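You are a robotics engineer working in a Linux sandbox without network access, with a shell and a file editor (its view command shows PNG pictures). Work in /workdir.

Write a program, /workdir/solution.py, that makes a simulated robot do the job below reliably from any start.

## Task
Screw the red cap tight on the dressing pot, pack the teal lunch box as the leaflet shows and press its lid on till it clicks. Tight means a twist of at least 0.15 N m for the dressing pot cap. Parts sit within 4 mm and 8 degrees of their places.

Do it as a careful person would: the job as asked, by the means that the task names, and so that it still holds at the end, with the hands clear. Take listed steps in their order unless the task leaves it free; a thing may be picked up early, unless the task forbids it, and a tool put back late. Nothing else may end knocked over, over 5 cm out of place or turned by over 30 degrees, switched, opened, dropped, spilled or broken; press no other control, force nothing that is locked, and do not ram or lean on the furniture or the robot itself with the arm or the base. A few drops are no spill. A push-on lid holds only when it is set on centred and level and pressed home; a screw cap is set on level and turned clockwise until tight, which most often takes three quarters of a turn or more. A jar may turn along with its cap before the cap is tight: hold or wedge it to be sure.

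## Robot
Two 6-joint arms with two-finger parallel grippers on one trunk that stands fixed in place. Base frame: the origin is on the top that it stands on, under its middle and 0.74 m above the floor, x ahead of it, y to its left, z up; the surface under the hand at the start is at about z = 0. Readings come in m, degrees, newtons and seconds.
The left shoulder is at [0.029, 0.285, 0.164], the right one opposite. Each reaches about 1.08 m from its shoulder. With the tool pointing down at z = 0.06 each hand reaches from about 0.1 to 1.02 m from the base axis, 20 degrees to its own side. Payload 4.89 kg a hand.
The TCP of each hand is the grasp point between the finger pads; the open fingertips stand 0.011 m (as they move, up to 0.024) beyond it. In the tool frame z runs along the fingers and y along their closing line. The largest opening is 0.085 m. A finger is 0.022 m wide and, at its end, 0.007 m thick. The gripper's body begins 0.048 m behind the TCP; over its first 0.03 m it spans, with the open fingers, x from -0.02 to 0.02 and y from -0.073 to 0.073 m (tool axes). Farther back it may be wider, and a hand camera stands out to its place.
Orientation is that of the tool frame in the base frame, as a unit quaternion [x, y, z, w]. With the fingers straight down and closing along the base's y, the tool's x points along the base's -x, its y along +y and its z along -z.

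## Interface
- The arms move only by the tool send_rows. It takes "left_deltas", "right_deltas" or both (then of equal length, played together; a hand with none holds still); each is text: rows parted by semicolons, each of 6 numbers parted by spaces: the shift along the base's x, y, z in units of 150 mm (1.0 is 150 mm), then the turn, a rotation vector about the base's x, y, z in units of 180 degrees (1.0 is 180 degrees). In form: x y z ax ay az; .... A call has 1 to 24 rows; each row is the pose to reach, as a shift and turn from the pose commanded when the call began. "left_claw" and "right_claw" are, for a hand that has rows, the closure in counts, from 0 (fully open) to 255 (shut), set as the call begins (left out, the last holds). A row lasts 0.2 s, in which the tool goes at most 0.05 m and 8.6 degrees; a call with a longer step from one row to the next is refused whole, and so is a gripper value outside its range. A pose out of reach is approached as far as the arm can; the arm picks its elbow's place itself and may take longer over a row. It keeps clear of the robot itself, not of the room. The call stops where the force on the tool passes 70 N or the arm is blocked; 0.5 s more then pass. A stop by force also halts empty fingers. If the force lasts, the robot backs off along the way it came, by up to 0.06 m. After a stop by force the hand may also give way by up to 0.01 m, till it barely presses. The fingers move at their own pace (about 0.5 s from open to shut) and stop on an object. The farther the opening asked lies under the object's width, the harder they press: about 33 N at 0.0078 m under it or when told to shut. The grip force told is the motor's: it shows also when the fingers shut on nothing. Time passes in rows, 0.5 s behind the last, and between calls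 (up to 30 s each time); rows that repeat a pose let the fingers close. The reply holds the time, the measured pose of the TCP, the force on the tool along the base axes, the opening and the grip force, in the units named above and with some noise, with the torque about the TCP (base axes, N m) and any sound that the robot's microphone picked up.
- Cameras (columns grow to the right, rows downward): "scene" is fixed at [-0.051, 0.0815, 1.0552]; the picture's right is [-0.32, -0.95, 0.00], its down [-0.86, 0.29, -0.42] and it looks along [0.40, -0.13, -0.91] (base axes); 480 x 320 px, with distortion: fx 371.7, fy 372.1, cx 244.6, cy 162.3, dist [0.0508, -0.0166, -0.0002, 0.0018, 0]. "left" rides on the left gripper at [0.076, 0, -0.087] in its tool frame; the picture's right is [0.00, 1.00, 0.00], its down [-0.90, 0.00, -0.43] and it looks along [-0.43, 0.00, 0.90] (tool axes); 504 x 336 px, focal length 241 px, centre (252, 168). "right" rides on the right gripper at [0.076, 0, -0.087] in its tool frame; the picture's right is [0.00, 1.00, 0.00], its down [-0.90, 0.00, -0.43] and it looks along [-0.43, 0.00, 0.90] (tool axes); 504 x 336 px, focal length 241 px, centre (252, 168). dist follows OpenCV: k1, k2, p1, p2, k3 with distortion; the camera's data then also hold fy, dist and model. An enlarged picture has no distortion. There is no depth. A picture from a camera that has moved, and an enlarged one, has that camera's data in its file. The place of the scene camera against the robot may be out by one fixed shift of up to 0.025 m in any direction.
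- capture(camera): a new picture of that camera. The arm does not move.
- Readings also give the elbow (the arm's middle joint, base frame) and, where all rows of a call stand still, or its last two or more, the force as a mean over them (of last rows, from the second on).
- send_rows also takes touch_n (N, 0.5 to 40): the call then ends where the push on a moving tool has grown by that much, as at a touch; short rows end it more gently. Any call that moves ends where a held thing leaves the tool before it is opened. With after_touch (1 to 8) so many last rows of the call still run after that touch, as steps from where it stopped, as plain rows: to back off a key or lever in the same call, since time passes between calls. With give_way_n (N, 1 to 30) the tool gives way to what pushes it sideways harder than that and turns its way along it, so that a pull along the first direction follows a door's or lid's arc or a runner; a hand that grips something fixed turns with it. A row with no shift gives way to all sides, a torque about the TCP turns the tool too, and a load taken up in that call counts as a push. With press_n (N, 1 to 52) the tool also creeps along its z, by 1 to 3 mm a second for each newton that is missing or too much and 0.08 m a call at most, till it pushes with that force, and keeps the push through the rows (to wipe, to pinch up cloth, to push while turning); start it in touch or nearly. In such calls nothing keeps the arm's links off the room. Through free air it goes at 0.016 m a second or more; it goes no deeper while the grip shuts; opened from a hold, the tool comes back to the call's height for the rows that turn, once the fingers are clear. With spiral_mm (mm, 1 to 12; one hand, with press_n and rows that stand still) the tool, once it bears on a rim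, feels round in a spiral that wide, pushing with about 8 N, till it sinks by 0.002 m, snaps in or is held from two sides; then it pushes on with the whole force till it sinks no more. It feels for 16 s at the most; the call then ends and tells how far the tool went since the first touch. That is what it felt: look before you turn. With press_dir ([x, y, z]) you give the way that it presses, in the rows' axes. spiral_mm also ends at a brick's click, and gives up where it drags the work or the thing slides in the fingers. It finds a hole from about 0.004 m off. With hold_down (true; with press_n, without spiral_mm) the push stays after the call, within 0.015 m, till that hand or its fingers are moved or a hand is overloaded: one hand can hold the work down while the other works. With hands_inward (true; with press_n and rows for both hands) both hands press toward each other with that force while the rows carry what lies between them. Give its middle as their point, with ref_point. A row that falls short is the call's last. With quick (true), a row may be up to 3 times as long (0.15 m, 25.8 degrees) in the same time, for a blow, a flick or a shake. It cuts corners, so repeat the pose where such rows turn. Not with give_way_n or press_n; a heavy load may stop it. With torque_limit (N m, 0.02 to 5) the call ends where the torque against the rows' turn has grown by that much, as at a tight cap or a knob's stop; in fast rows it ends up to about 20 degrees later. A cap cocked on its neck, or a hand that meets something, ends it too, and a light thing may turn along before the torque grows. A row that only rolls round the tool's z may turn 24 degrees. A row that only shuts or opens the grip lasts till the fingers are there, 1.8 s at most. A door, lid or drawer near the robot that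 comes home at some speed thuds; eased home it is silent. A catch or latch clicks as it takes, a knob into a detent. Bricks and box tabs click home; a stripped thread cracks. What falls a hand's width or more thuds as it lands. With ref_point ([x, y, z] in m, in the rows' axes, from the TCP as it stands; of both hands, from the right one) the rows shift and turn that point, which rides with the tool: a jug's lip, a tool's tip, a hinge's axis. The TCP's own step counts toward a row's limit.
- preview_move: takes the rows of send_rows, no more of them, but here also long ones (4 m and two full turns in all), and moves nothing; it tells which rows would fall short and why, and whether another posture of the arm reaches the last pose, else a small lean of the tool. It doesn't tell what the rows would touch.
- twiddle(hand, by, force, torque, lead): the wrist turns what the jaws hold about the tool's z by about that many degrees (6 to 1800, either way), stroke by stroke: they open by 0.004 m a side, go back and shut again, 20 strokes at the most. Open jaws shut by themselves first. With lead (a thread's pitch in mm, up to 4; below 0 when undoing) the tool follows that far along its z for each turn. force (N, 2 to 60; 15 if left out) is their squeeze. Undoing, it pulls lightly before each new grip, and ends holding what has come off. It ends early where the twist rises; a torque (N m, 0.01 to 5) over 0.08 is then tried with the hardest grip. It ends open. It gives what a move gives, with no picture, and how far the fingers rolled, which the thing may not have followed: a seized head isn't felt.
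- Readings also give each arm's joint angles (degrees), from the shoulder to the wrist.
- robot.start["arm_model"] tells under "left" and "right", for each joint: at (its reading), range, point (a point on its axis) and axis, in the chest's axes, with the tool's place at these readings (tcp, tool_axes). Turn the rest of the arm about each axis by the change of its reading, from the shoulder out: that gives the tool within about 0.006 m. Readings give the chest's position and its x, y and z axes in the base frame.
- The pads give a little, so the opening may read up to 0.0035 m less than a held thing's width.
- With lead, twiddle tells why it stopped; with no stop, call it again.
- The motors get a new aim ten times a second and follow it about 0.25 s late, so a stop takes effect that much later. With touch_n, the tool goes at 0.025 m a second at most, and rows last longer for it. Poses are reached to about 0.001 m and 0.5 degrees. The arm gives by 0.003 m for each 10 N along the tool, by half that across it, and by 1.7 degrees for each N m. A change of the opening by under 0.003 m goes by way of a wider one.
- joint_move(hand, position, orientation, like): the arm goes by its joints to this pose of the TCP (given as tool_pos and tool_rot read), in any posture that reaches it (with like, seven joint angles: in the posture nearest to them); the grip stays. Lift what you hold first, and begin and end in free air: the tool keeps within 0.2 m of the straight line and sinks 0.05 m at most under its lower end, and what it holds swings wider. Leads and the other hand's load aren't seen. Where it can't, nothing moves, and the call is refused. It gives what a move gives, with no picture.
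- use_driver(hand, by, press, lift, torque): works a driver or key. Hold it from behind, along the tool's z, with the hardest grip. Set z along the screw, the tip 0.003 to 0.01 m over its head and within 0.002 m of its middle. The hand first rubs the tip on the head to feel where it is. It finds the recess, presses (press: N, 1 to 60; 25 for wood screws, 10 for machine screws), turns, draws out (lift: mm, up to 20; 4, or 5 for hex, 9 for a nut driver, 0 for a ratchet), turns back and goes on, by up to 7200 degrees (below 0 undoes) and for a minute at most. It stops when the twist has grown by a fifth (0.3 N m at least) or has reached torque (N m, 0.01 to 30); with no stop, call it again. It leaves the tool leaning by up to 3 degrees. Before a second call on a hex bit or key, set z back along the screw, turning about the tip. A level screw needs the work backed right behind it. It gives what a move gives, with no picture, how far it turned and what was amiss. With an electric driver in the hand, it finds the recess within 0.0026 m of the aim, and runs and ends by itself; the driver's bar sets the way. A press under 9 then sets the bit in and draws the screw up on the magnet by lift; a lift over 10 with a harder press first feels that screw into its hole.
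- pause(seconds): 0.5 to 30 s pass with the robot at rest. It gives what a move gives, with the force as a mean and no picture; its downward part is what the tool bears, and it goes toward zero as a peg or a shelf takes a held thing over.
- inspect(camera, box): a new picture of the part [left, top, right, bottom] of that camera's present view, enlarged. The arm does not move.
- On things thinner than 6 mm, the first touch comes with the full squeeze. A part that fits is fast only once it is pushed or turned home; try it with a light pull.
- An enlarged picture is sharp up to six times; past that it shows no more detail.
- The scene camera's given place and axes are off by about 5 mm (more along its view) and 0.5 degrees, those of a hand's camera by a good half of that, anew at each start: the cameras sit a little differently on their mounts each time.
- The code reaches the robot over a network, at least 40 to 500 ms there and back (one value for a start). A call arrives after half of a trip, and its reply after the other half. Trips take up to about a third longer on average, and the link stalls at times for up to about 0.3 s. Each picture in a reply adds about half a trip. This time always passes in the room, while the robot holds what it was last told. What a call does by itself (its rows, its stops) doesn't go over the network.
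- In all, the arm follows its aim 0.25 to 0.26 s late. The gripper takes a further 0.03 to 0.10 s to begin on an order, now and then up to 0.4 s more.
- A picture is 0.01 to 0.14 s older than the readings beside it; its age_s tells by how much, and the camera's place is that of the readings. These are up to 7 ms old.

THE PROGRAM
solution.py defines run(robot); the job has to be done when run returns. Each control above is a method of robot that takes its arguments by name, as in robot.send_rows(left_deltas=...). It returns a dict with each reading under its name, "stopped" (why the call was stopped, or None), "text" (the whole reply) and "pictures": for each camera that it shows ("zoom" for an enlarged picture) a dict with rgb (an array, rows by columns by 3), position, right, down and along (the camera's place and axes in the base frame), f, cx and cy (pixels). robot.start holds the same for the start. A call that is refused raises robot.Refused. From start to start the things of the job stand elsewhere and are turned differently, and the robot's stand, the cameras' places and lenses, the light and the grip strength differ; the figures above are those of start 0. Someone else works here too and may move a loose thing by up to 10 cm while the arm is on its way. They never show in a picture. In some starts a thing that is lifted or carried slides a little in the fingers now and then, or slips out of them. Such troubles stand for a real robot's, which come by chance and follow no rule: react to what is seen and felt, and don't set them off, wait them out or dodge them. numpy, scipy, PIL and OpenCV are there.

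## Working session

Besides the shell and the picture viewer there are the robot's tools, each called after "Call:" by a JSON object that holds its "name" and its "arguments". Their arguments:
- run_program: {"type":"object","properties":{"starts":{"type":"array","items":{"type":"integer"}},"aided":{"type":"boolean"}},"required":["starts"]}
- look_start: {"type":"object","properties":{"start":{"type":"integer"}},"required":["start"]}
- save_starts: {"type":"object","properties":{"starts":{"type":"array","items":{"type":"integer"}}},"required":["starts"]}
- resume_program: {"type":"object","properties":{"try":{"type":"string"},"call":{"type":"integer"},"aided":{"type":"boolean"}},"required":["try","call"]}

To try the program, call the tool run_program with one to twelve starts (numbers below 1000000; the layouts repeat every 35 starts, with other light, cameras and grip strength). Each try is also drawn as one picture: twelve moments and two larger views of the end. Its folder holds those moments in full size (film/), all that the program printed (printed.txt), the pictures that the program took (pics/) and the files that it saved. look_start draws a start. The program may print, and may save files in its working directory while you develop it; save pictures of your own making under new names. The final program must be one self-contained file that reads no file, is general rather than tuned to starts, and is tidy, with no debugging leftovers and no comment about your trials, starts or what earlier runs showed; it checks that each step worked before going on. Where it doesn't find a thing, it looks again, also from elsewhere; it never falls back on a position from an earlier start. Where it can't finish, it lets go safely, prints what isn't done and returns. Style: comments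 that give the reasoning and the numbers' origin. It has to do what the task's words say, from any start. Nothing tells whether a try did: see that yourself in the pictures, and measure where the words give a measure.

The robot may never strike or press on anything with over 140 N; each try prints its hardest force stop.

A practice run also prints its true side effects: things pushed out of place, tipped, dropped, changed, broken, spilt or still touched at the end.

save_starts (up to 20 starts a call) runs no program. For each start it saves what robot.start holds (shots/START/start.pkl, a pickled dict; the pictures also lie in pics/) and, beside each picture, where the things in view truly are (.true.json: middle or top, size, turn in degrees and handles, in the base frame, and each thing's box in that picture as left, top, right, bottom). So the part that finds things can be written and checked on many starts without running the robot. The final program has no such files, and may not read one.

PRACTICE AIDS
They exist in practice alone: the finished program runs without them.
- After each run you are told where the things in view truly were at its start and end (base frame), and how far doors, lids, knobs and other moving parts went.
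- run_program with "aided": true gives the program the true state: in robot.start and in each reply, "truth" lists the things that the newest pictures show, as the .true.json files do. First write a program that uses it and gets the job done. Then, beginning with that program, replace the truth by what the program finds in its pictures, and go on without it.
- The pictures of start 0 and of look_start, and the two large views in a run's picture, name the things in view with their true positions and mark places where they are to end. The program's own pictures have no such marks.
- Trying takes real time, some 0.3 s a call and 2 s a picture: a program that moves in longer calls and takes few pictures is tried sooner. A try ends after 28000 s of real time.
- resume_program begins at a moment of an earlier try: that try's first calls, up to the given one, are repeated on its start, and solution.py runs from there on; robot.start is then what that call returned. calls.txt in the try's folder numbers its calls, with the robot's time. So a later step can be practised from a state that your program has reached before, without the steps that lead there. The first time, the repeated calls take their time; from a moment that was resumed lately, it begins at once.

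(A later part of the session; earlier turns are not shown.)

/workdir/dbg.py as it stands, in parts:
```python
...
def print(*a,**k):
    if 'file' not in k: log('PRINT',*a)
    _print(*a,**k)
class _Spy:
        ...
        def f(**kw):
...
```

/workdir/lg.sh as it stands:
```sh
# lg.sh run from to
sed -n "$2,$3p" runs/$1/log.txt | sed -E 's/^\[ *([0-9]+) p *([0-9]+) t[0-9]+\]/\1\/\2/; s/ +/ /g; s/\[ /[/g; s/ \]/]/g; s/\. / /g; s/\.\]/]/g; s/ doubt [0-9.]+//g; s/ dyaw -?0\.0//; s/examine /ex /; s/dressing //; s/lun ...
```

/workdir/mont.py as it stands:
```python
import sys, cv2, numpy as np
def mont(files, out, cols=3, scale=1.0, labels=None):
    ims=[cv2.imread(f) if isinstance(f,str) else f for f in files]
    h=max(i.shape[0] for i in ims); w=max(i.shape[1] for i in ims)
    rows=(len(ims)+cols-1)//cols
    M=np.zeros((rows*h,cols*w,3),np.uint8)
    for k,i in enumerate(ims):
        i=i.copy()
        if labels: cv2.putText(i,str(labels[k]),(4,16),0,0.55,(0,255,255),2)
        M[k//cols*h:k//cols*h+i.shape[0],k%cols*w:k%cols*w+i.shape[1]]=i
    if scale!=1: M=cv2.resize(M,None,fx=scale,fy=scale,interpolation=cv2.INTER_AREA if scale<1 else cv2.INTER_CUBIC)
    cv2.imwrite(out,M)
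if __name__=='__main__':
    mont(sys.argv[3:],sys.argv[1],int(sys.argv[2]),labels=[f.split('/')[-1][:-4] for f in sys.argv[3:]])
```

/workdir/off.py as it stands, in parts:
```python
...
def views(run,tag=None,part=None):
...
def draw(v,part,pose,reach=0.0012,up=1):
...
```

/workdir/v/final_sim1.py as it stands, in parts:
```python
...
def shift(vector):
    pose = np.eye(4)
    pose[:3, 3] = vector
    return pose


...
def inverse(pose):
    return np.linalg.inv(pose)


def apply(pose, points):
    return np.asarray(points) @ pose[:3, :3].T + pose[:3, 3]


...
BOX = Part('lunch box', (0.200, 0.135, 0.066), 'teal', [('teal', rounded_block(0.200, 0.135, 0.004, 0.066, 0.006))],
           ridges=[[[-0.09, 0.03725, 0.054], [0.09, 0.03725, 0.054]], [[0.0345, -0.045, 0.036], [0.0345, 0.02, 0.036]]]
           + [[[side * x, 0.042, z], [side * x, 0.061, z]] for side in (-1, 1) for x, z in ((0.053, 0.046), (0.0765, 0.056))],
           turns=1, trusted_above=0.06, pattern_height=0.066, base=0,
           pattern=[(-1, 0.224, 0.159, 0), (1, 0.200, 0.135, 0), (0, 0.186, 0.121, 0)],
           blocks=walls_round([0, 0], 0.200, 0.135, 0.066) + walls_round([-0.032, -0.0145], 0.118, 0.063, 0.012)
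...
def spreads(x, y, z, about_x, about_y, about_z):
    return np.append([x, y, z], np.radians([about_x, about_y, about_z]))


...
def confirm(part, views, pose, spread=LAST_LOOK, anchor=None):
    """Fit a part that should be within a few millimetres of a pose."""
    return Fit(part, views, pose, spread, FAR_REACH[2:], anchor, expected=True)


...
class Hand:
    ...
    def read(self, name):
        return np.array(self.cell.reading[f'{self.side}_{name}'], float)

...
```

```bash
cd /workdir; cat v/sim1.txt; grep -n "PRINT" runs/023_start0/log.txt | head; sh lg.sh 023_start0 38 125
```

```text
20 FAIL 1143s cpu 194 ['32x reloc chickpea tub', '8x !the chickpea tub cannot be taken from its top. @pack>put_in>fetch_for_box>fetch', '1x Not done: pack the chickpea tub, pack the fork, check the packing, press the lid on.']
42 ok 452s cpu 55 ['6x reloc cap', '1x !the cap cannot be taken from its top. @cap_pot>screw_cap_on>fetch']
59 ok 534s cpu 54 ['9x reloc dressing pot', '2x !the pot does not come to stand where it can be capped. @cap_pot>screw_cap_on>stand_pot']
58:[255 p 73 t504] PRINT Setback: the ice brick slipped out of the fingers.
70:[329 p116 t629] PRINT Setback: the ice brick has moved.
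74:[345 p125 t657] PRINT Setback: the ice brick has moved.
88:[433 p179 t808] PRINT Setback: the ice brick is nowhere to be seen.
100:[513 p225 t954] PRINT Setback: the ice brick is nowhere to be seen.
104:[525 p233 t975] PRINT Setback: no hand can take the ice brick where it lies.
117:[606 p279 t1121] PRINT Setback: no hand can take the ice brick where it lies.
129:[681 p325 t1255] PRINT Setback: the ice brick is nowhere to be seen.
130:[681 p325 t1255] PRINT Not done: pack the ice brick, pack the salad tub, pack the capped dressing pot, pack the chickpea tub, pack the fork, check the packing, press the lid on.
177/65 r {'press_n': 12} [121 -186.7 71.1] j6 -98.0 F [2.1, -1.1, 11.2] T [-0.1, -0.04, 0.03] 0.0438 []
185/65 bring_hands_together [0.403 0.096 0.261] yaw -120 lean 90
187/67 in hand capped pot at [402 96 216] err [1.2 0.6 -0.6] tilt 0.7/0 moved [0.6 -0 0.4] [-0.1 0.4 0] sh [0.85] [101 113]
191/67 read_twist 0.01
199/67 feel False off [-0.7 0.7 -0.6] last fit capped pot at [402 96 216] err [-0.8 2.6 -0.6] tilt 0.7/0 sh [0.93 0.77] n [101 113]
208/67 r {'torque_limit': 0.3} [401.7 94 260.8] j6 -18.8 F [0.3, -0.8, -0.8] T [0.02, 0.02, -0.01] 0.0441 row 13 (right hand): the torque grew by the amount asked; the commanded pose is []
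211/67 read_twist -0.02
215/67 r {'torque_limit': 0.3} [402 94.4 261.2] j6 -41.1 F [-0.5, 0.3, 0.0] T [-0.01, -0.02, -0.04] 0.0437 row 3 (right hand): the torque grew by the amount asked; the commanded pose is []
218/67 read_twist -0.07
222/67 r {'torque_limit': 0.3} [402.6 95 261.4] j6 -44.5 F [-0.5, 0.3, 0.0] T [-0.03, 0.0, -0.16] 0.0442 row 2 (right hand): the torque grew by the amount asked; the commanded pose is []
225/67 read_twist -0.24
227/67 set_aside capped pot
228/68 in hand capped pot at [402 94 216] err [0 0.3 0.5] tilt 1.3/1 moved [0.4 0.1 0] [-0.2 0.5 0] sh [0.71, 0.74, 0.73, 0.73, 0.72, 0.71] [101]
231/68 feel True off [0.1 -0.4 12.6]
231/68 release capped pot 0
239/72 ex ice brick at [170 212 14] err [0.8 0.6 -1.1] tilt 13.6/9 dyaw 0.4 sh [0.91 0.74] n [120 120]
239/72 pick ice brick right cost 7.9 lean 0 open 0.079 tool yaw 69 goal [0.267 0.06 0.02]
252/73 feel False off [0.2 -0.1 -0.5] last fit ice brick at [169 213 14] err [0 2.3 -1.3] tilt 13.6/9 dyaw -0.1 sh [0.78] n [120]
254/73 pick grip 0.0559 32.6
255/73 r {} [267.3 59.7 114.7] j6 -34.4 F [0.1, 0.1, 0.1] T [0.02, -0.03, -0.03] 0.0001 row 5 (right hand): the held thing left the tool; the commanded pose is now the []
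255/73 PRINT Setback: the ice brick slipped out of the fingers.
263/77 ex box at [279 27 33] err [1.1 0.4 0] tilt 0.0/0 dyaw 0.1 sh [0.91 0.96] n [175 196]
269/81 ex ice brick at [206 166 61] err [-6.4 3.3 24.7] tilt 47.8/90 dyaw -3.0 sh [0.17 0.72] n [53 120]
275/85 ex ice brick at [220 161 58] err [8.5 -2 22.4] tilt 41.5/90 dyaw 0.5 sh [0.3 0.54] n [116 120]
275/85 overview 
291/94 ex ice brick at [218 158 55] err [5.9 -4.9 18.8] tilt 36.1/90 dyaw 0.5 sh [0.62 0.29] n [117 111]
297/98 ex ice brick at [204 167 24] err [-8.1 4.1 -11.9] tilt 34.1/90 dyaw 0.6 sh [0.34 0.59] n [120 106]
297/98 overview 
313/107 ex ice brick at [224 159 22] err [11.9 -4 -13.9] tilt 25.7/90 dyaw 6.3 sh [0.72 0.04] n [104 113]
319/111 ex ice brick at [197 158 57] err [-14.6 -5.3 21.3] tilt 30.4/90 dyaw 12.5 sh [0.05 0.42] n [119 120]
325/115 ex ice brick at [230 155 17] err [18.4 -8.4 -19.5] tilt 4.2/90 dyaw 0.3 sh [0.49 0.65] n [72 89]
325/115 pick ice brick left cost 4.0 lean 0 open 0.069 tool yaw -114 goal [0.267 0.06 0.02]
329/116 PRINT Setback: the ice brick has moved.
335/120 ex box at [279 27 33] err [0.6 0.1 -0] tilt 0.0/0 sh [0.95 0.94] n [171 201]
341/124 ex ice brick at [224 156 21] err [12 -6.6 -14.6] tilt 21.6/90 dyaw 0.6 sh [0.45 0.7] n [107 103]
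341/124 pick ice brick right cost 3.4 lean 15 open 0.069 tool yaw -108 goal [0.266 0.06 0.019]
345/125 PRINT Setback: the ice brick has moved.
352/129 ex box at [279 27 33] err [0.7 0.2 -0.3] tilt 1.9/0 sh [0.97 0.93] n [193 151]
358/133 ex ice brick at [209 159 46] err [-3.4 -3.9 10.2] tilt 60.6/90 dyaw 12.8 sh [0.51 0.15] n [113 114]
364/137 ex ice brick at [220 158 23] err [7.9 -4.9 -12.5] tilt 40.0/90 dyaw 0.8 sh [0.69 0.38] n [106 107]
364/137 overview 
380/146 ex ice brick at [230 155 8] err [18.4 -8 -27.6] tilt 21.9/90 dyaw 0.5 sh [0.48 0.73] n [101 101]
386/150 ex ice brick at [230 154 9] err [18 -9 -27.2] tilt 21.9/90 dyaw 0.4 sh [0.32 0.75] n [96 100]
392/154 ex ice brick at [199 169 69] err [-13 6.1 33.1] tilt 37.9/90 dyaw 0.5 sh [0.62 0.3] n [120 105]
398/158 ex ice brick at [231 154 15] err [19.2 -8.8 -21.4] tilt 3.9/90 dyaw 0.3 sh [0.28 0.75] n [103 84]
398/158 overview 
415/167 ex ice brick at [211 160 51] err [-1.1 -2.9 15.5] tilt 66.6/90 dyaw 8.6 sh [0.41 0.12] n [114 109]
421/171 ex ice brick at [216 161 35] err [3.9 -2.3 -1.1] tilt 80.3/90 dyaw 0.7 sh [0.75 0.39] n [114 108]
427/175 ex ice brick at [214 165 45] err [2.1 1.9 9.1] tilt 40.8/90 dyaw -11.2 sh [0.37 0.06] n [107 119]
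433/179 ex ice brick at [198 163 72] err [-14.1 0.2 36.3] tilt 52.7/90 dyaw 0.5 sh [0.39 0.56] n [92 111]
433/179 PRINT Setback: the ice brick is nowhere to be seen.
440/183 ex box at [279 27 33] err [0.9 -0.2 -0] tilt 0.0/0 dyaw 0.1 sh [0.87 0.97] n [159 160]
448/187 ex ice brick at [211 160 42] err [-1.1 -2.6 5.9] tilt 40.4/90 dyaw 13.0 sh [0.08 0.41] n [113 118]
454/191 ex ice brick at [220 161 26] err [8.4 -1.7 -9.8] tilt 43.3/90 dyaw 0.9 sh [0.41 0.58] n [99 108]
454/191 overview 
471/200 ex ice brick at [220 159 27] err [7.8 -3.5 -8.6] tilt 34.9/90 dyaw 0.9 sh [0.64 0.36] n [107 99]
478/204 ex ice brick at [218 161 25] err [6 -2.2 -10.6] tilt 60.4/90 dyaw 0.9 sh [0.4 0.51] n [101 112]
484/208 ex ice brick at [232 154 13] err [19.7 -8.6 -22.7] tilt 5.1/90 dyaw 0.3 sh [0.37 0.69] n [98 85]
490/212 ex ice brick at [210 162 46] err [-1.6 -1.3 9.5] tilt 61.2/90 dyaw 12.8 sh [0.11 0.47] n [112 112]
490/212 overview 
507/221 ex ice brick at [208 162 27] err [-4.3 -0.8 -9.1] tilt 73.9/90 dyaw 0.9 sh [0.42 0.65] n [120 120]
513/225 ex ice brick at [199 167 76] err [-13.1 4.4 40.2] tilt 51.1/90 dyaw 0.5 sh [0.37 0.54] n [120 108]
513/225 PRINT Setback: the ice brick is nowhere to be seen.
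519/229 ex box at [279 27 33] err [0.9 0 -0] tilt 0.0/0 dyaw 0.1 sh [0.95 0.89] n [164 170]
525/233 ex ice brick at [212 163 37] err [0.3 -0.2 1.3] tilt 90.6/90 dyaw 0.5 sh [0.83 0.5] n [120 107]
525/233 relocate ice brick
525/233 PRINT Setback: no hand can take the ice brick where it lies.
532/237 ex box at [279 27 33] err [1.2 -0 -0] tilt 0.0/0 dyaw 0.1 sh [0.86 0.91] n [170 159]
539/241 ex ice brick at [201 168 72] err [-11.4 4.7 36.2] tilt 52.5/90 dyaw 0.4 sh [0.35 0.59] n [120 114]
547/245 ex ice brick at [227 151 3] err [15 -12.3 -33.2] tilt 35.5/90 dyaw -4.4 sh [0.2 0.77] n [94 101]
547/245 overview 
564/254 ex ice brick at [225 157 21] err [12.8 -5.7 -15] tilt 20.7/90 dyaw 0.6 sh [0.43 0.67] n [107 104]
570/258 ex ice brick at [214 160 45] err [1.6 -2.9 9.3] tilt 37.8/90 dyaw 11.3 sh [0.14 0.41] n [118 118]
576/262 ex ice brick at [211 167 37] err [-1.4 4.5 0.8] tilt 54.8/90 dyaw -8.5 sh [0.19 0.15] n [110 120]
582/266 ex ice brick at [215 172 42] err [2.7 8.5 5.9] tilt 65.1/90 dyaw -0.7 sh [0.32 0.37] n [120 120]
582/266 overview 
599/275 ex ice brick at [207 156 56] err [-5.3 -7.1 20.4] tilt 53.1/90 dyaw 39.1 sh [0.01 0.01] n [120 118]
606/279 ex ice brick at [224 157 16] err [11.9 -6 -19.9] tilt 35.9/90 dyaw 0.5 sh [0.46 0.7] n [105 101]
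606/279 relocate ice brick
606/279 PRINT Setback: no hand can take the ice brick where it lies.
612/283 ex box at [279 27 33] err [1.2 -0.3 -0] tilt 0.0/0 sh [0.92 0.96] n [202 150]
618/287 ex ice brick at [219 160 26] err [7.4 -3.1 -10] tilt 40.8/90 dyaw 0.9 sh [0.65 0.39] n [108 99]
624/291 ex ice brick at [210 164 38] err [-2.2 1.2 1.9] tilt 61.0/90 dyaw 10.6 sh [0.56 0.04] n [120 103]
624/291 overview 
641/300 ex ice brick at [208 162 34] err [-4.1 -0.8 -1.5] tilt 38.5/90 dyaw 8.3 sh [0.08 0.52] n [111 108]
647/304 ex ice brick at [213 162 50] err [1.5 -1.4 13.5] tilt 50.1/90 dyaw -8.4 sh [0.41 0.06] n [111 120]
647/304 overview 
663/313 ex ice brick at [221 159 25] err [9.1 -4.3 -10.5] tilt 32.5/90 dyaw 0.9 sh [0.63 0.39] n [106 107]
```

View /workdir/runs/023_start0/film.png

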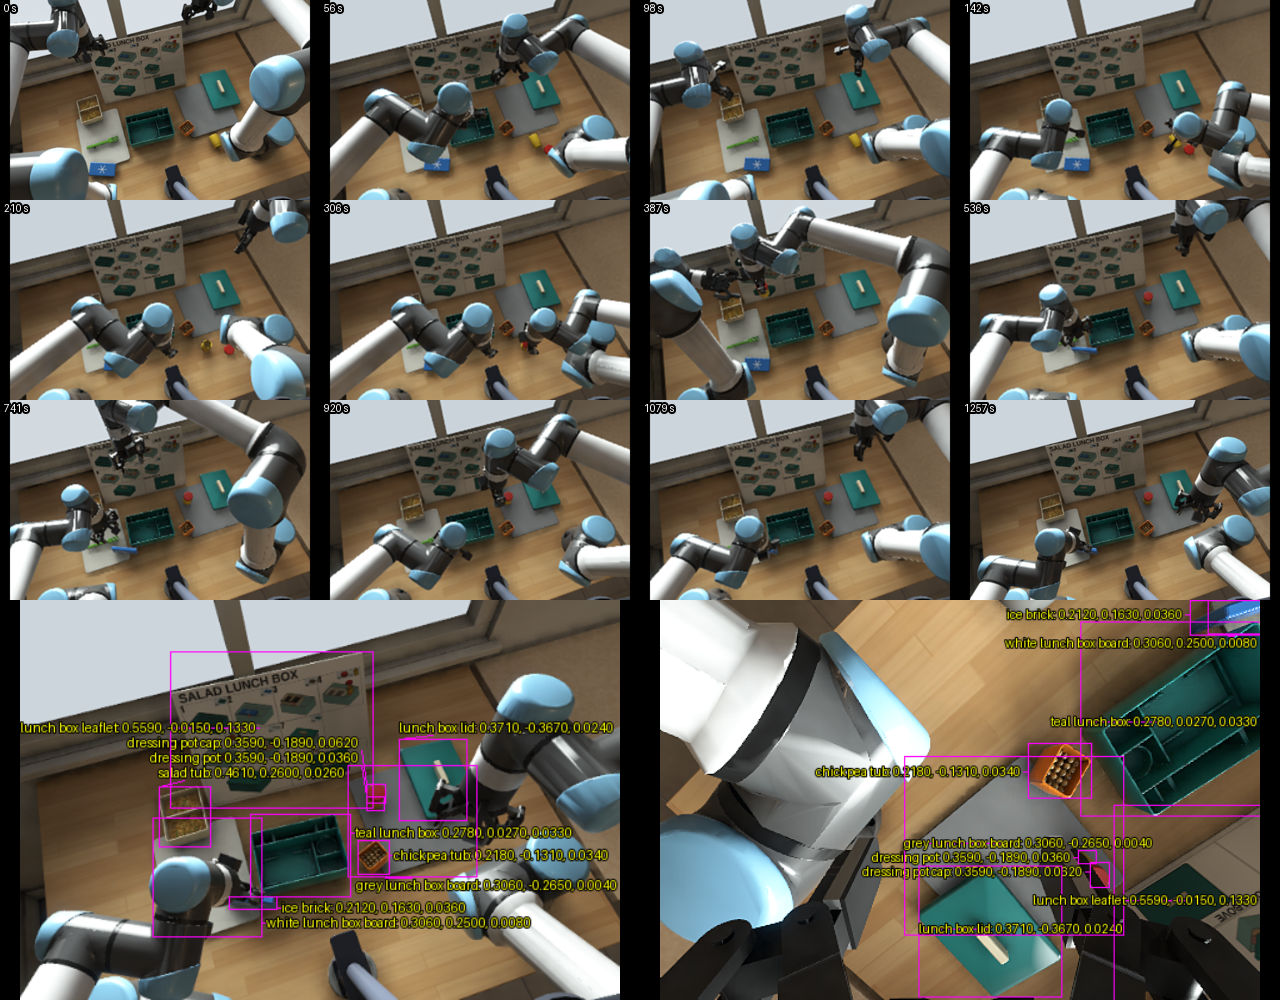

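```bash
cd /workdir && grep -n "PRINT" runs/023_start2/log.txt | head; sh lg.sh 023_start2 38 170 170; grep -h "left the tool\|slipped" runs/*/log.txt runs/*/printed.txt | cut -c1-100 | head -30
```

```text
69:[299 p100 t454] PRINT Setback: the salad tub does not go into its cell.
123:[498 p165 t742] PRINT Setback: the fork does not sit in its place.
143:[560 p183 t836] PRINT Setback: the lid does not click.
163:[622 p202 t960] PRINT The lunch box is packed and shut.
190/61 set_aside capped pot
191/62 in hand capped pot at [452 176 220] err [0.2 -0.1 1.9] tilt 2.5/2 moved [1.2 0 -1.8] [-0.1 2.4 0] sh [0.73, 0.75, 0.64, 0.69, 0.59, 0.63] [100]
195/62 feel True off [-1.2 -0.8 14.1]
195/62 release capped pot 0
204/66 ex ice brick at [209 325 13] err [-0.5 0.5 -1.4] tilt 6.7/6 dyaw -0.6 sh [0.98 0.97] n [120 120]
204/66 pick ice brick right cost 8.3 lean 0 open 0.079 tool yaw -180 goal [0.356 0.145 0.02]
216/67 feel False off [0.9 -0.2 0.7] last fit ice brick at [209 325 13] err [-1.1 0.4 -1.4] tilt 6.7/6 dyaw -0.1 sh [1] n [120]
218/67 pick grip 0.0547 25.1
220/68 in hand ice brick at [357 143 97] err [1.1 0.8 -0.1] tilt 0.7/1 dyaw -0.2 moved [0.4 -0.7 -1.1] [0.3 0.2 -0.1] sh [0.95] [103]
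221/69 sight_box at [373 113 33] err [0.7 -0.5 0] tilt 0.0/0 dyaw -0.1
227/69 feel False off [-0.2 -1.3 -1.3]
228/69 release ice brick [0.4 0.1 16.6]
235/71 look_into_box ice brick at [357 144 12] err [0.6 -1.7 0] tilt 0.0/0 dyaw -0.2 sh [0.57 0.64] n [76 84] misfit [1 0.2]
241/71 feel True off [0.1 -0.1 19.7] last fit ice brick at [357 144 12] err [0.6 -1.7 0] tilt 0.0/0 dyaw -0.2 sh [0.57 0.64] n [76 84]
241/71 touch_top left lean 0 high -0.3
249/75 ex salad tub at [463 438 28] err [-0.1 -0.7 -0] tilt 0.0/0 dyaw -0.2 sh [0.99 0.99] n [119 119]
249/75 pick salad tub left cost 4.0 lean 0 open 0.028 tool yaw 91 goal [0.356 0.145 0.02]
254/76 feel False off [-1.2 -1.3 -0.6] last fit salad tub at [463 438 28] err [0.4 -0.8 0] tilt 0.0/0 dyaw -0.3 sh [0.92] n [104]
256/76 pick grip 0.004 22.5
258/77 in hand salad tub at [356 147 109] err [0.2 -0.4 0.6] tilt 0.2/0 dyaw -0.8 moved [-0.2 -0 -0.6] [-0 0.1 0.2] sh [0.87] [84]
259/78 sight_box None
266/82 ex box at [372 113 33] err [-0.3 -0.5 0] tilt 0.0/0 sh [0.95 0.97] n [170 202]
269/83 in hand salad tub at [356 145 109] err [-0.5 0.1 0.4] tilt 0.2/0 dyaw -0.9 moved [-0.1 -0.1 0] [0.1 -0 0.1] sh [0.87] [84]
270/84 sight_box None
277/88 ex box at [372 113 33] err [-0.3 -0.7 -0] tilt 0.0/0 dyaw -0.1 sh [0.96 0.98] n [135 198]
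280/89 in hand salad tub at [357 145 111] err [0.2 -0.1 0.8] tilt 0.5/0 dyaw -0.5 moved [-0.1 0.1 -0] [-0 -0.1 0] sh [0.87] [84]
281/90 sight_box None
288/94 ex box at [372 114 33] err [-0.3 -0.5 -0] tilt 0.0/0 sh [0.96 0.98] n [135 197]
291/95 in hand salad tub at [355 145 106] err [-0.2 0.3 0.6] tilt 0.3/0 dyaw -0.9 moved [0 -0 0] [0 0.1 -0] sh [0.83] [84]
292/96 sight_box None
299/100 ex box at [372 114 33] err [-0.3 -0.4 -0] tilt 0.0/0 sh [0.98 0.96] n [135 198]
299/100 PRINT Setback: the salad tub does not go into its cell.
299/100 set_aside salad tub
300/101 in hand salad tub at [438 284 220] err [0.5 0.6 0.5] tilt 0.5/0 dyaw -0.9 moved [-0.3 0.1 0.2] [-0.1 -0.2 0] sh [0.85] [85]
307/101 feel True off [0.9 -0.2 12.4]
307/101 release salad tub 0
315/105 ex box at [372 113 33] err [-0.3 -0.5 -0] tilt 0.0/0 dyaw -0.3 sh [0.94 0.87] n [160 159]
321/109 ex salad tub at [422 577 20] err [-0.6 -0.1 -0] tilt 0.0/0 dyaw -0.6 sh [0.94 1] n [119 119]
321/109 pick salad tub left cost 0.4 lean 0 open 0.028 tool yaw -90 goal [0.356 0.145 0.02]
329/110 feel False off [-0.4 -0.4 0.7] last fit salad tub at [423 577 20] err [-0.4 0.3 0] tilt 0.0/0 dyaw -0.6 sh [0.82] n [103]
331/110 pick grip 0.0038 22.4
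334/111 in hand salad tub at [356 145 108] err [0.4 -0.6 -0.1] tilt 0.0/0 dyaw -0.5 moved [0.1 -0.1 -0.4] [0 -0.1 0.3] sh [0.87] [84]
335/112 sight_box None
342/116 ex box at [372 114 33] err [-0.4 -0.4 0] tilt 0.0/0 sh [0.88 0.97] n [170 202]
345/117 in hand salad tub at [354 147 108] err [-0.1 -0.1 0.7] tilt 0.2/0 dyaw -0.8 moved [0.1 -0.1 -0] [0.1 0.1 0] sh [0.85] [84]
346/118 sight_box None
354/122 ex box at [372 113 33] err [0.1 -0.6 0] tilt 0.0/0 dyaw -0.1 sh [0.84 1] n [135 202]
357/123 in hand salad tub at [354 148 107] err [-0.6 0.1 0.3] tilt 0.4/0 dyaw -0.8 moved [0 0 0] [0 0.1 -0] sh [0.88] [84]
358/124 sight_box at [372 113 33] err [-0.4 -0.5 0] tilt 0.0/0 dyaw -0.2
364/124 feel True off [-0 -0.5 0.9]
364/124 release salad tub [0.6 0 0.9]
370/126 look_into_box salad tub at [357 144 41] err [1.1 -0.3 0.9] tilt 0.8/0 dyaw -0.3 sh [0.97 0.99] n [119 119] misfit [1.9 0.8]
376/130 ex capped pot at [218 177 28] err [0.5 0.4 0] tilt 0.0/0 sh [0.89 0.94] n [118 124]
376/130 pick capped pot left cost -5.9 lean 0 open 0.068 tool yaw 69 goal [0.386 0.047 0.005]
384/131 feel False off [-0.8 0.5 0.1] last fit capped pot at [218 176 28] err [0.3 -0.7 -0] tilt 0.0/0 sh [0.86] n [129]
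386/131 pick grip 0.0433 25.1
388/132 in hand capped pot at [386 48 117] err [0.6 -1.7 3.9] tilt 0.4/0 moved [0.1 -0.1 -3.6] [-0 0.2 -0] sh [0.7, 0.74, 0.62, 0.72, 0.69, 0.66] [101]
389/133 sight_box at [372 113 33] err [0.2 -1.1 0] tilt 0.0/0
397/133 feel False off [0.4 -0.7 1.3]
397/133 release capped pot [0.7 0.3 5.3]
404/135 look_into_box capped pot at [387 48 33] err [-0.2 -0.2 0.6] tilt 1.2/0 sh [0.86 0.88] n [49 34] misfit [1.1 1.2]
411/139 ex chickpea tub at [195 53 28] err [-0.3 -0 -0] tilt 0.0/0 dyaw 0.3 sh [0.78 0.83] n [172 172]
411/139 pick chickpea tub left cost 4.5 lean 0 open 0.070 tool yaw -121 goal [0.336 0.044 0.021]
420/140 feel False off [-0.3 0.2 0.1] last fit chickpea tub at [195 53 28] err [-0.1 0.1 -0] tilt 0.0/0 dyaw -0.1 sh [0.81] n [172]
422/140 pick grip 0.046 25.4
424/141 in hand chickpea tub at [336 43 115] err [0.2 0.2 0.1] tilt 0.4/0 dyaw 0.3 moved [0 0.1 0.3] [-0.1 -0.5 -0] sh [0.73, 0.75, 0.74, 0.74, 0.76, 0.57] [139]
425/142 sight_box None
432/146 ex box at [373 113 33] err [0.5 -0.8 -0] tilt 0.0/0 dyaw 0.3 sh [0.93 0.83] n [150 202]
435/147 in hand chickpea tub at [337 44 117] err [0.2 -0.3 0] tilt 0.2/0 dyaw 0.2 moved [0 -0.1 -0.1] [0 0.1 0] sh [0.75, 0.73, 0.73, 0.74, 0.74, 0.6] [135]
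436/148 sight_box at [373 113 33] err [1 -1 -0] tilt 0.0/0 dyaw -0.1
440/148 feel True off [0.1 0.5 -0.5]
440/148 release chickpea tub [-0.4 0.2 15.5]
447/150 look_into_box chickpea tub at [337 45 30] err [0.7 0.2 -1.6] tilt 0.5/0 dyaw 0.2 sh [0.85 0.65] n [94 109] misfit [1.7 0.5]
453/154 ex fork at [330 364 20] err [0.3 0.6 -0] tilt 0.0/0 dyaw -0.4 sh [0.97 0.72] n [172 144]
453/154 pick fork left cost 32.9 lean 0 open 0.036 tool yaw -89 goal [0.424 0.116 0.068]
463/155 feel False off [0.5 0.2 0.6] last fit fork at [330 364 20] err [0.2 0.6 -0] tilt 0.0/0 dyaw -0.5 sh [0.99] n [128]
465/155 pick grip 0.0119 25.5
468/156 in hand fork at [425 118 94] err [0.4 0.1 1.3] tilt 0.9/0 dyaw -0.5 moved [0.3 -0.1 -1.7] [0 1.2 -0] sh [0.89] [88]
469/157 sight_box None
476/161 ex box at [373 114 33] err [0.6 -0.5 -0] tilt 0.0/0 sh [0.96 0.85] n [85 152]
479/162 in hand fork at [424 116 94] err [0 -0 2.4] tilt 0.3/2 dyaw 0.2 moved [0.2 0 -0.5] [0 0.2 0.2] sh [0.85] [89]
480/163 sight_box at [372 114 33] err [0.4 -0.5 -0] tilt 0.0/0 dyaw -0.1
488/163 feel False off [-0 -0.9 -0.5]
492/163 release fork [0.3 -0.3 23.4]
498/165 look_into_box fork at [424 115 54] err [-0.5 -0 4.5] tilt 0.8/0 dyaw -0.2 sh [0.79 0.85] n [91 74] misfit [4.7 0.8]
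498/165 PRINT Setback: the fork does not sit in its place.
504/169 ex box at [372 114 33] err [0.2 -0.3 0] tilt 0.0/0 dyaw -0.1 sh [0.99 0.45] n [133 83]
510/173 ex fork at [424 115 51] err [0.2 0.4 0.7] tilt 0.2/0 dyaw -0.1 sh [0.95 0.62] n [157 127]
510/173 coax fork at [424 115 51] err [0.2 0.4 0.7] tilt 0.2/0 dyaw -0.1 [0.0009 0.0003 0.0007]
519/173 feel True off [0 -0.4 18.8] last fit fork at [424 115 51] err [0.2 -0.6 0.7] tilt 0.2/0 dyaw -0.1 sh [0.95 0.62] n [157 127]
519/173 touch_top left lean 0 high -0.5
520/173 l {'press_n': 4} [423.8 116.4 77.8] j6 -63.4 F [1.3, -0.2, 4.0] T [-0.02, 0.0, -0.03] 0.0 []
527/175 look_into_box fork at [424 117 53] err [-0.4 0.3 2.6] tilt 0.3/0 dyaw -0.7 sh [0.85 0.86] n [75 98] misfit [3 0.3]
533/177 look_into_box salad tub at [359 144 41] err [0.8 -0 0.7] tilt 1.5/0 dyaw -0.8 sh [0.95 0.85] n [119 110] misfit [1.7 1.5] | capped pot at [388 48 32] err [-0.6 -0
539/181 ex lid at [384 -122 26] err [0.4 0.5 -0] tilt 0.0/0 dyaw -0.1 sh [1 0.72] n [168 159]
539/181 pick lid right cost 25.9 lean 0 open 0.040 tool yaw -93 goal [0.374 0.114 0.056]
545/182 feel False off [-0.8 -0.6 -0.6] last fit lid at [383 -124 26] err [-0.6 -0.5 -0] tilt 0.0/0 dyaw 0.1 sh [0.9] n [155]
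547/182 pick grip 0.016 26.0
551/183 in hand lid at [373 113 106] err [0.6 0.3 -0.8] tilt 0.2/0 dyaw 0.1 moved [-0 -0.4 0.3] [0.2 0.2 -0.1] sh [0.78] [103]
554/183 feel True off [0 0.8 12.8]
555/183 r {'press_n': 10, 'spiral_mm': 4} [373.2 112.4 102] j6 -46.5 F [-0.5, -0.3, 1.4] T [-0.07, -0.05, -0.02] 0.016 row 4 (right hand): it sank and bears again, or is 
556/183 r {'press_n': 15} [373.5 112.8 101.6] j6 -46.6 F [-2.9, -3.4, 13.3] T [-0.08, 0.0, 0.03] 0.016 []
557/183 r {'press_n': 25} [373.6 112.9 101.4] j6 -46.6 F [-4.7, -4.4, 23.7] T [-0.12, 0.06, 0.02] 0.016 []
558/183 r {'press_n': 35} [373.8 113.8 99.3] j6 -46.6 F [-6.3, -5.3, 32.6] T [-0.04, 0.08, 0.0] 0.016 []
559/183 r {'press_n': 48} [374 114.1 99.2] j6 -46.7 F [-5.9, -8.8, 44.4] T [0.08, 0.13, 0.04] 0.016 []
560/183 PRINT Setback: the lid does not click.
560/183 set_aside lid
562/184 in hand lid at [373 112 104] err [0.7 0.9 0.2] tilt 1.6/2 dyaw 0.3 moved [0 -0.1 -2.4] [-0.1 -0.8 -0] sh [0.8] [101]
566/184 feel True off [0.1 -0 11.6]
566/184 release lid [-98.3 -268.5 -56.4]
576/188 ex lid at [101 198 18] err [0.3 -0.1 -0] tilt 0.0/0 dyaw -0.4 sh [0.47 0.92] n [169 173]
583/192 ex box at [373 115 33] err [0.3 -0.9 -0] tilt 0.0/0 dyaw -179.9 sh [0.93 0.87] n [72 79]
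587/194 look_into_box salad tub at [359 146 41] err [0.7 -0.1 0.7] tilt 1.3/0 dyaw -1.0 sh [0.93 0.89] n [101 117] misfit [1.7 1.3] | capped pot at [388 50 33] err [-0.7 
593/198 ex lid at [101 198 18] err [-0.1 0.1 -0] tilt 0.0/0 dyaw -0.6 sh [0.87 0.93] n [150 184]
593/198 pick lid right cost 23.9 lean 0 open 0.024 tool yaw -151 goal [0.374 0.116 0.056]
602/199 feel False off [-0.7 0.9 -0.5] last fit lid at [101 198 18] err [-0.5 0.1 -0] tilt 0.0/0 dyaw -0.4 sh [1] n [156]
604/199 pick grip 0.0159 25.8
607/200 in hand lid at [373 117 104] err [0 -0 0.1] tilt 0.0/0 dyaw -0.4 moved [0 -0.4 0.3] [0.1 0.1 -0.2] sh [0.81] [102]
610/200 feel True off [1.2 0.6 12.8]
611/200 r {'press_n': 10, 'spiral_mm': 4} [373.5 112.6 98] j6 133.4 F [-0.6, 0.4, 1.3] T [0.01, 0.01, -0.01] 0.0159 row 4 (right hand): it sank and bears again, or is hel
612/200 r {'press_n': 15} [373.9 113.1 97.8] j6 133.5 F [-1.0, -1.5, 13.3] T [-0.07, 0.0, -0.03] 0.0159 []
613/200 r {'press_n': 25} [373.7 113.4 96.5] j6 133.5 F [-5.2, -4.7, 22.8] T [-0.16, 0.01, -0.01] 0.0159 ['heard: snap']
614/200 r {'press_n': 35} [373.7 113.7 94.4] j6 133.5 F [-6.0, -6.1, 35.0] T [-0.18, -0.05, -0.01] 0.0159 []
615/200 release lid [1.7 -0.8 -2.9]
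622/202 look_into_box lid at [374 114 73] err [-0.3 0.5 -1] tilt 0.2/0 sh [0.99 0.99] n [181 153] misfit [1.7 0.2]
622/202 PRINT The box is packed and shut.
[262 p128 t518]      l {'touch_n': 4} [511.2 273.1  84.4] j6 37.9 F [0.1, 0.1, -0.4] T [-0.02, -0.01
[262 p128 t522] PRINT Setback: the dressing pot slipped out of the fingers.
[465 p187 t949] PRINT Setback: the dressing pot slipped out of the fingers.
[ 96 p 51 t145]      r {} [ 472.2 -468.   114.9] j6 -156.6 F [0.1, 0.3, -0.3] T [0.02, 0.02, 0.03] 0
[ 96 p 51 t148] PRINT Setback: the cap slipped out of the fingers.
[255 p 73 t501]      r {} [267.3  59.7 114.7] j6 -34.4 F [0.1, 0.1, 0.1] T [0.02, -0.03, -0.03] 0.00
[255 p 73 t504] PRINT Setback: the ice brick slipped out of the fingers.
FELL right [ 0.241 -0.359  0.122] [ 0.326 -0.529  0.116] [ -6.8 -16.4   0.  136.7  87.  102.4 161.9]
<run_path>.Trouble: the right hand did not get through: stopped in row 2 (right hand): the held thin
FELL right [ 0.236 -0.36   0.112] [ 0.236 -0.36   0.114] [-17.6 -32.4   0.  144.9  93.3  95.5 163.4]
<run_path>.Trouble: the right hand did not get through: stopped in row 2 (right hand): the held thin
Setback: the dressing pot slipped out of the fingers.
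Setback: the dressing pot slipped out of the fingers.
Setback: the cap slipped out of the fingers.
Setback: the ice brick slipped out of the fingers.
```

```bash
cd /workdir && sed -n 20,80p off.py; cat t_v.py; for r in 3 4; do grep -n "sight_box\|look_into_box\|release\|press_n\|feel True\|touch_top" runs/023_start$r/log.txt | sed -E 's/^[0-9]+:\[ *([0-9]+) p *([0-9]+) t[0-9]+\]/\1/; s/ +/ /g; s/ last fit.*//; s/ doubt [0-9.]+//g' | tail -32 | cut -c1-170; done
```

```text
    out=[]
    for r in d['views']:
        if (tag and r['tag']!=tag) or (part and r['part']!=part.name): continue
        v=View.__new__(View); v.__dict__.update(r); v.hand=H[r['side']]; v.things={BYNAME[k]:t for k,t in r['things'].items()}
        v.raw=cv2.imdecode(r['png'],1); v.rgb=cv2.GaussianBlur(v.raw.astype(np.float32),(0,0),0.6)*r['gains']; v.rgb=v.rgb.clip(0,255*r['gains'].min()); out.append(v)
    return out
def tpose(t):
    p=NAMES[t['name']]; T=shift(t['centre'])@turn(Z*t['yaw'])
    if t['tilt']>60: T=T@turn(X*90)
    return T@shift(-p.middle)
def img(v): return np.clip(v.rgb[:,:,::-1],0,255).astype(np.uint8).copy()
def draw(v,part,pose,reach=0.0012,up=1):
    im=img(v)
    if up>1: im=cv2.resize(im,None,fx=up,fy=up,interpolation=cv2.INTER_CUBIC)
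    def dot(p,c): cv2.circle(im,(int(((p[0]+.5)*up-.5)*16),int(((p[1]+.5)*up-.5)*16)),14,c,-1,cv2.LINE_AA,4)
    al=[p for _,p,_ in outline_points(v,part,pose)]+[np.linspace(a,b,2+int(np.linalg.norm(b-a)/0.006)) for a,b in part.ridges]
    P=apply(pose,np.vstack(al))
    for p,s in zip(v.project(P).clip(-1e3,2e3),v.shows(P)&~v.crosses(v.things.keys()-{part},P)): dot(p,(255,0,255) if s else (255,255,255))
    pts,pl,_=find_edges(v,part,pose,reach)
    if len(pts):
        m=(pl*apply(inverse(v.camera),apply(pose,pts))).sum(1)
        for p,e in zip(v.project(apply(pose,pts)),m): dot(p,(0,0,0) if abs(e)<max(1,0.0008/v.pixel_size(pose[:3,3])) else (0,0,255))
    return im
STARTS=(0,1,2,4,6,7,8,11,13,15,17,20)
def recal(V):
    """recompute the mounts from the last calibration views"""
    out={}
    for side in('right','left'):
        W=[v for v in V if v.tag=='calibrate' and v.side==side][-5:]; W=W[1:]; h=W[0].hand; t=W[-1].truth['teal lunch box']
        h.mount=np.eye(4); f=Fit(BOX,W,tpose(t),ON_THE_TABLE,hand=h); out[side]=(f,W,h)
    return out
# t_v.py run:id:part ...   draws the part at its noted pose
exec(open('off.py').read())
ims=[];lab=[];C={}
for spec in sys.argv[1:]:
    r,i,n=spec.split(':'); V=C.setdefault(r,None) or views(r); C[r]=V; v=V[int(i)-1]
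    if n:
        p=BYNAME[n]; pose=v.things[p]; f=Fit(p,[v],pose,LAST_LOOK,FAR_REACH[2:]); print(spec,v.tag,round(f.share,2),f.tried); ims.append(draw(v,p,f.pose))
    else: ims.append(img(v))
    lab.append(spec[4:])
mont(ims,'v/m.png',4,0.8,lab)
119 r {'press_n': 12} [ 135.1 -152.7 70.9] j6 155.2 F [-0.9, 1.6, 11.7] T [0.0, 0.03, 0.0] 0.0442 []
124 r {'press_n': 12} [ 134.1 -152.2 67.5] j6 55.7 F [0.7, -0.7, 10.7] T [-0.09, 0.04, 0.04] 0.044 []
205 feel True off [ 1.3 0.4 12.2]
205 release capped dressing pot 0
232 sight_box at [190. 54. 33.] err [0.7 0.1 0. ] tilt 0.0/0 dyaw -0.3
241 release ice brick [-0.2 -0. 17. ]
250 look_into_box ice brick at [221. 65. 12.] err [-0.6 0. 0. ] tilt 0.0/0 dyaw 0.5 sh [0.57 0.79] n [120 62] misfit [0.7 0.8]
255 feel True off [-1.4 0.5 19.5]
255 touch_top right lean 0 high -0.5
278 sight_box at [188. 54. 33.] err [-0.8 -0.1 0. ] tilt 0.0/0 dyaw -0.2
286 feel True off [-0.9 -0.1 1.1]
286 release salad tub [1. 0. 1.1]
293 look_into_box salad tub at [221. 65. 41.] err [-0.3 -0.8 0.9] tilt 0.1/0 dyaw -0.2 sh [0.82 0.97] n [119 119] misfit [2.4 0.2]
314 sight_box at [189. 54. 33.] err [0.1 0.3 0. ] tilt 0.0/0 dyaw -0.6
322 feel True off [-0.8 0.3 0.8]
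322 release capped dressing pot [ 0.6 -0.4 1.8]
330 look_into_box capped dressing pot at [122. 49. 33.] err [-0.2 -0.1 1.2] tilt 0.1/0 dyaw 0.0 sh [0.83 0.9 ] n [35 42] misfit [1.3 0.1]
354 feel True off [-1.2 0.7 12.7]
354 release chickpea tub 0
375 sight_box at [189. 54. 33.] err [-0.2 1.2 0. ] tilt 0.0/0 dyaw -0.0
383 release chickpea tub [ 0.3 -0.4 17.2]
389 look_into_box chickpea tub at [126. 100. 31.] err [-0.1 -1.5 -1.4] tilt 1.0/0 dyaw 0.1 sh [0.82 0.74] n [ 94 110] misfit [1.5 1.3]
408 sight_box at [190. 54. 33.] err [0.5 0.9 0. ] tilt 0.0/0 dyaw -0.0
421 release fork [-0.2 0.3 22. ]
429 look_into_box fork at [185. 2. 52.] err [-0.5 0.2 2. ] tilt 0.1/0 dyaw 0.2 sh [0.94 0.77] n [94 92] misfit [2.1 0.5]
433 look_into_box salad tub at [221. 65. 41.] err [-0.3 0.1 0.9] tilt 0.6/0 dyaw -0.1 sh [1. 0.82] n [115 119] misfit [2.3 0.6] | capped dressing pot at [122. 49. 34.] er
457 feel True off [0.6 0.1 5.2]
458 r {'press_n': 15} [191.2 53.7 98.1] j6 64.4 F [-1.4, -2.5, 13.4] T [0.0, 0.11, 0.05] 0.0156 []
459 r {'press_n': 25} [190.9 53.6 96.7] j6 64.5 F [-3.0, -5.9, 23.3] T [-0.1, 0.07, 0.03] 0.0156 ['heard: snap']
460 r {'press_n': 35} [191.5 53.8 94.3] j6 64.3 F [-3.5, -8.1, 34.2] T [-0.12, 0.26, 0.04] 0.0156 []
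461 release lid [-0.7 -0.8 -1.7]
469 look_into_box lid at [189. 54. 74.] err [-0.8 0.2 0.1] tilt 0.5/0 dyaw -0.2 sh [0.85 0.94] n [159 184] misfit [0.9 0.5]
130 l {'press_n': 12} [ 7.3 -257.8 74.7] j6 -76.6 F [0.6, 0.8, 9.2] T [0.12, 0.01, 0.03] 0.0443 []
135 l {'press_n': 12} [ 8.8 -258.8 72.6] j6 -77.1 F [1.9, -0.1, 12.5] T [0.07, -0.04, 0.04] 0.0439 []
140 l {'press_n': 12} [ 7.4 -259.1 70.8] j6 -76.8 F [1.0, 0.0, 11.0] T [-0.03, -0.02, 0.03] 0.0438 []
145 l {'press_n': 12} [ 7.4 -257.8 71.1] j6 23.0 F [-2.4, 1.4, 13.2] T [0.03, 0.07, -0.03] 0.0438 []
181 feel True off [ 0.6 1.1 11.7]
181 release capped dressing pot 0
205 sight_box at [183. -12. 33.] err [ 0.3 -0.4 -0. ] tilt 0.0/0 dyaw 0.4
210 release ice brick [ 0.3 -0.2 16.1]
217 look_into_box ice brick at [150. -21. 12.] err [-0.1 2.1 -0. ] tilt 0.0/0 dyaw 0.3 sh [0.51 0.5 ] n [76 84] misfit [0.5 0. ]
227 feel True off [ 0.1 0.7 19.5]
227 touch_top right lean 0 high -0.5
245 sight_box at [183. -12. 33.] err [-0.2 -0.1 -0. ] tilt 0.0/0 dyaw 0.6
247 feel True off [ 1.3 -0.6 0.8]
247 release salad tub [ 1.7 -0.4 0.8]
254 look_into_box salad tub at [150. -22. 40.] err [ 0.4 0. -0.1] tilt 1.4/0 dyaw -0.2 sh [0.97 0.98] n [119 119] misfit [1.6 1.5]
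273 sight_box at [183. -11. 33.] err [-0.4 0.5 -0. ] tilt 0.0/0 dyaw 0.3
281 release capped dressing pot [-1.3 -0.3 2. ]
288 look_into_box capped dressing pot at [250. -11. 32.] err [0.8 0.1 0.1] tilt 0.3/0 dyaw -0.0 sh [0.91 0.86] n [34 44] misfit [0.2 0.3]
306 sight_box at [182. -11. 33.] err [-0.3 0.8 0. ] tilt 0.0/0 dyaw 0.3
309 release chickpea tub [-1.1 -0.4 18.3]
316 look_into_box chickpea tub at [241. -62. 30.] err [ 0.1 -0.7 -1.9] tilt 1.1/0 dyaw 0.1 sh [0.95 0.83] n [ 95 113] misfit [2. 1.3]
335 sight_box at [182. -12. 33.] err [0.3 0.4 0. ] tilt 0.0/0 dyaw 0.4
341 release fork [-0.1 0.2 25.7]
349 look_into_box fork at [190. 40. 50.] err [ 0.2 0.5 -0.1] tilt 0.9/0 dyaw -0.4 sh [0.87 0.85] n [87 73] misfit [0.4 1.2]
354 look_into_box salad tub at [149. -22. 40.] err [ 0.4 0.3 -0.2] tilt 0.5/0 dyaw 0.1 sh [0.87 0.84] n [ 93 119] misfit [1.1 0.9] | capped dressing pot at [250. -10. 33.
377 feel True off [-0.2 1.2 12.9]
378 r {'press_n': 10, 'spiral_mm': 4} [182. -11.4 98. ] j6 -116.2 F [-0.2, -0.7, 1.9] T [0.04, 0.0, -0.03] 0.0161 row 4 (right hand): it sank and bears again, or is held 
379 r {'press_n': 15} [182.1 -11.2 97.8] j6 -116.2 F [-2.0, -2.6, 13.2] T [-0.07, 0.08, 0.01] 0.0161 []
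380 r {'press_n': 25} [181.9 -11.6 96.8] j6 -116.1 F [-4.9, -5.2, 24.5] T [-0.18, 0.15, -0.03] 0.0161 ['heard: snap']
381 r {'press_n': 35} [182.4 -11.4 94.4] j6 -116.2 F [-5.6, -8.5, 34.6] T [-0.29, 0.19, -0.07] 0.0161 []
382 release lid [ 0.3 0.3 -2.1]
389 look_into_box lid at [183. -11. 73.] err [-0.1 0.1 -1.5] tilt 0.5/0 dyaw 0.2 sh [0.97 0.9 ] n [155 153] misfit [1.7 0.5]
```

```bash
cd /workdir && export OMP_NUM_THREADS=1 OPENBLAS_NUM_THREADS=1; cat v/sim1.txt | tail -5; cat > t_sb.py <<'E'
exec(open('off.py').read())
ims=[];lab=[]
for r in sys.argv[1:]:
    for v in views(r,'sight_box'):
        box=v.things[BOX]; sp=spreads(0.003,0.003,0.0015,0.002,0.002,2); f=confirm(BOX,[v],box,sp)
        o=[confirm(BOX,[v],box@shift(X*s),sp) for s in np.arange(-0.102,0.11,0.012)]; b=max(o,key=lambda g:g.hits[0])
        t=v.truth['teal lunch box']; e=(apply(f.pose,BOX.middle)-t['centre'])*1000
        print(r,v.id+1,v.load,'share %.2f'%f.share,f.hits,f.tried,'err',e.round(1),'doubt',(f.doubt[:3]*1000).round(1),'alt',b.hits,b.tried,(inverse(box)@b.pose)[:3,3].round(3))
        if f.share<0.6 and len(ims)<8 and (not lab or not lab[-1].endswith(v.load)): ims.append(draw(v,BOX,f.pose)); lab.append(f'{r} {v.id+1} {v.load}')
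if ims: mont(ims,'v/m.png',3,1.0,lab)
E
python t_sb.py 023_start2 023_start3 023_start4
```

```text
20 FAIL 1143s cpu 194 ['32x reloc chickpea tub', '8x !the chickpea tub cannot be taken from its top. @pack>put_in>fetch_for_box>fetch', '1x Not done: pack the chickpea tub, pack the fork, check the packing, press the lid on.']
42 ok 452s cpu 55 ['6x reloc cap', '1x !the cap cannot be taken from its top. @cap_pot>screw_cap_on>fetch']
59 ok 534s cpu 54 ['9x reloc dressing pot', '2x !the pot does not come to stand where it can be capped. @cap_pot>screw_cap_on>stand_pot']
023_start2 69 ice brick share 0.98 [109] [111] err [ 0.7 -0.5  0.6] doubt [0.4 0.3 0.5] alt [106] [109] [0.    0.001 0.001]
023_start2 78 salad tub share 0.44 [15] [34] err [-0.4 -0.7  0.2] doubt [0.9 1.4 1. ] alt [32] [69] [ 0.09 -0.   -0.  ]
023_start2 84 salad tub share 0.47 [16] [34] err [-0.8 -0.   0.1] doubt [0.7 0.9 0.8] alt [23] [68] [ 0.088 -0.    -0.   ]
023_start2 90 salad tub share 0.44 [15] [34] err [-0.5 -0.9  0.2] doubt [0.7 1.1 0.8] alt [29] [68] [ 0.089 -0.    -0.   ]
023_start2 96 salad tub share 0.44 [17] [39] err [-0.7 -0.7  0.1] doubt [0.9 0.9 0.9] alt [23] [69] [ 0.089 -0.001 -0.   ]
023_start2 112 salad tub share 0.44 [15] [34] err [-0.6 -0.8  0.1] doubt [0.9 1.1 0.9] alt [33] [69] [ 0.089 -0.    -0.   ]
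023_start2 118 salad tub share 0.42 [17] [40] err [-0.5 -0.7  0.3] doubt [1.  1.2 0.9] alt [28] [71] [ 0.09  -0.001 -0.   ]
023_start2 124 salad tub share 0.51 [21] [41] err [-0.4 -0.5  0.1] doubt [0.9 1.1 0.9] alt [26] [70] [ 0.089 -0.001 -0.   ]
023_start2 133 capped dressing pot share 0.86 [74] [86] err [ 0.2 -1.1 -0.4] doubt [0.8 0.5 0.7] alt [63] [86] [0.002 0.001 0.   ]
023_start2 142 chickpea tub share 0.98 [61] [62] err [ 1.  -0.6  0. ] doubt [1.1 0.5 0.8] alt [70] [115] [0.067 0.    0.   ]
023_start2 148 chickpea tub share 0.98 [61] [62] err [ 1.  -1.   0.1] doubt [1.  0.4 0.8] alt [58] [115] [0.065 0.    0.   ]
023_start2 157 fork share 0.79 [44] [56] err [ 0.4  0.3 -0.2] doubt [0.7 0.6 0.7] alt [64] [84] [ 0.005 -0.    -0.   ]
023_start2 163 fork share 0.87 [55] [63] err [ 0.4 -0.5  0.1] doubt [0.7 0.4 0.5] alt [52] [60] [-0.042 -0.     0.   ]
023_start3 63 ice brick share 1.00 [111] [111] err [0.7 0.1 1.3] doubt [0.4 0.3 0.6] alt [98] [111] [-0.    -0.     0.001]
023_start3 72 salad tub share 0.94 [30] [32] err [-0.8 -0.1  0.2] doubt [0.9 0.8 1. ] alt [30] [32] [-0.    -0.     0.001]
023_start3 81 capped dressing pot share 1.00 [89] [89] err [0.1 0.3 0.5] doubt [1.1 0.4 0.8] alt [78] [105] [ 0.005 -0.001  0.   ]
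023_start3 96 chickpea tub share 0.85 [62] [73] err [-0.2  1.2  0.7] doubt [1.  0.5 0.9] alt [48] [74] [ 0.029 -0.     0.001]
023_start3 105 fork share 0.65 [56] [86] err [0.5 0.9 0.5] doubt [0.4 0.9 1. ] alt [44] [106] [ 0.004 -0.     0.   ]
023_start4 69 ice brick share 1.00 [107] [107] err [ 0.3 -0.4  0.6] doubt [0.4 0.2 0.5] alt [107] [107] [ 0.    -0.001  0.001]
023_start4 78 salad tub share 0.97 [28] [29] err [-0.2 -0.1 -0.2] doubt [0.8 1.6 0.8] alt [22] [64] [ 0.092 -0.     0.   ]
023_start4 87 capped dressing pot share 1.00 [87] [87] err [-0.4  0.5  0.6] doubt [1.  0.3 0.8] alt [79] [104] [ 0.006 -0.     0.001]
023_start4 96 chickpea tub share 0.97 [87] [90] err [-0.3  0.8  0.2] doubt [0.9 0.4 0.9] alt [78] [102] [0.028 0.001 0.   ]
023_start4 105 fork share 0.81 [58] [72] err [0.3 0.4 0.6] doubt [0.7 0.5 0.6] alt [61] [87] [-0.006  0.     0.001]
```

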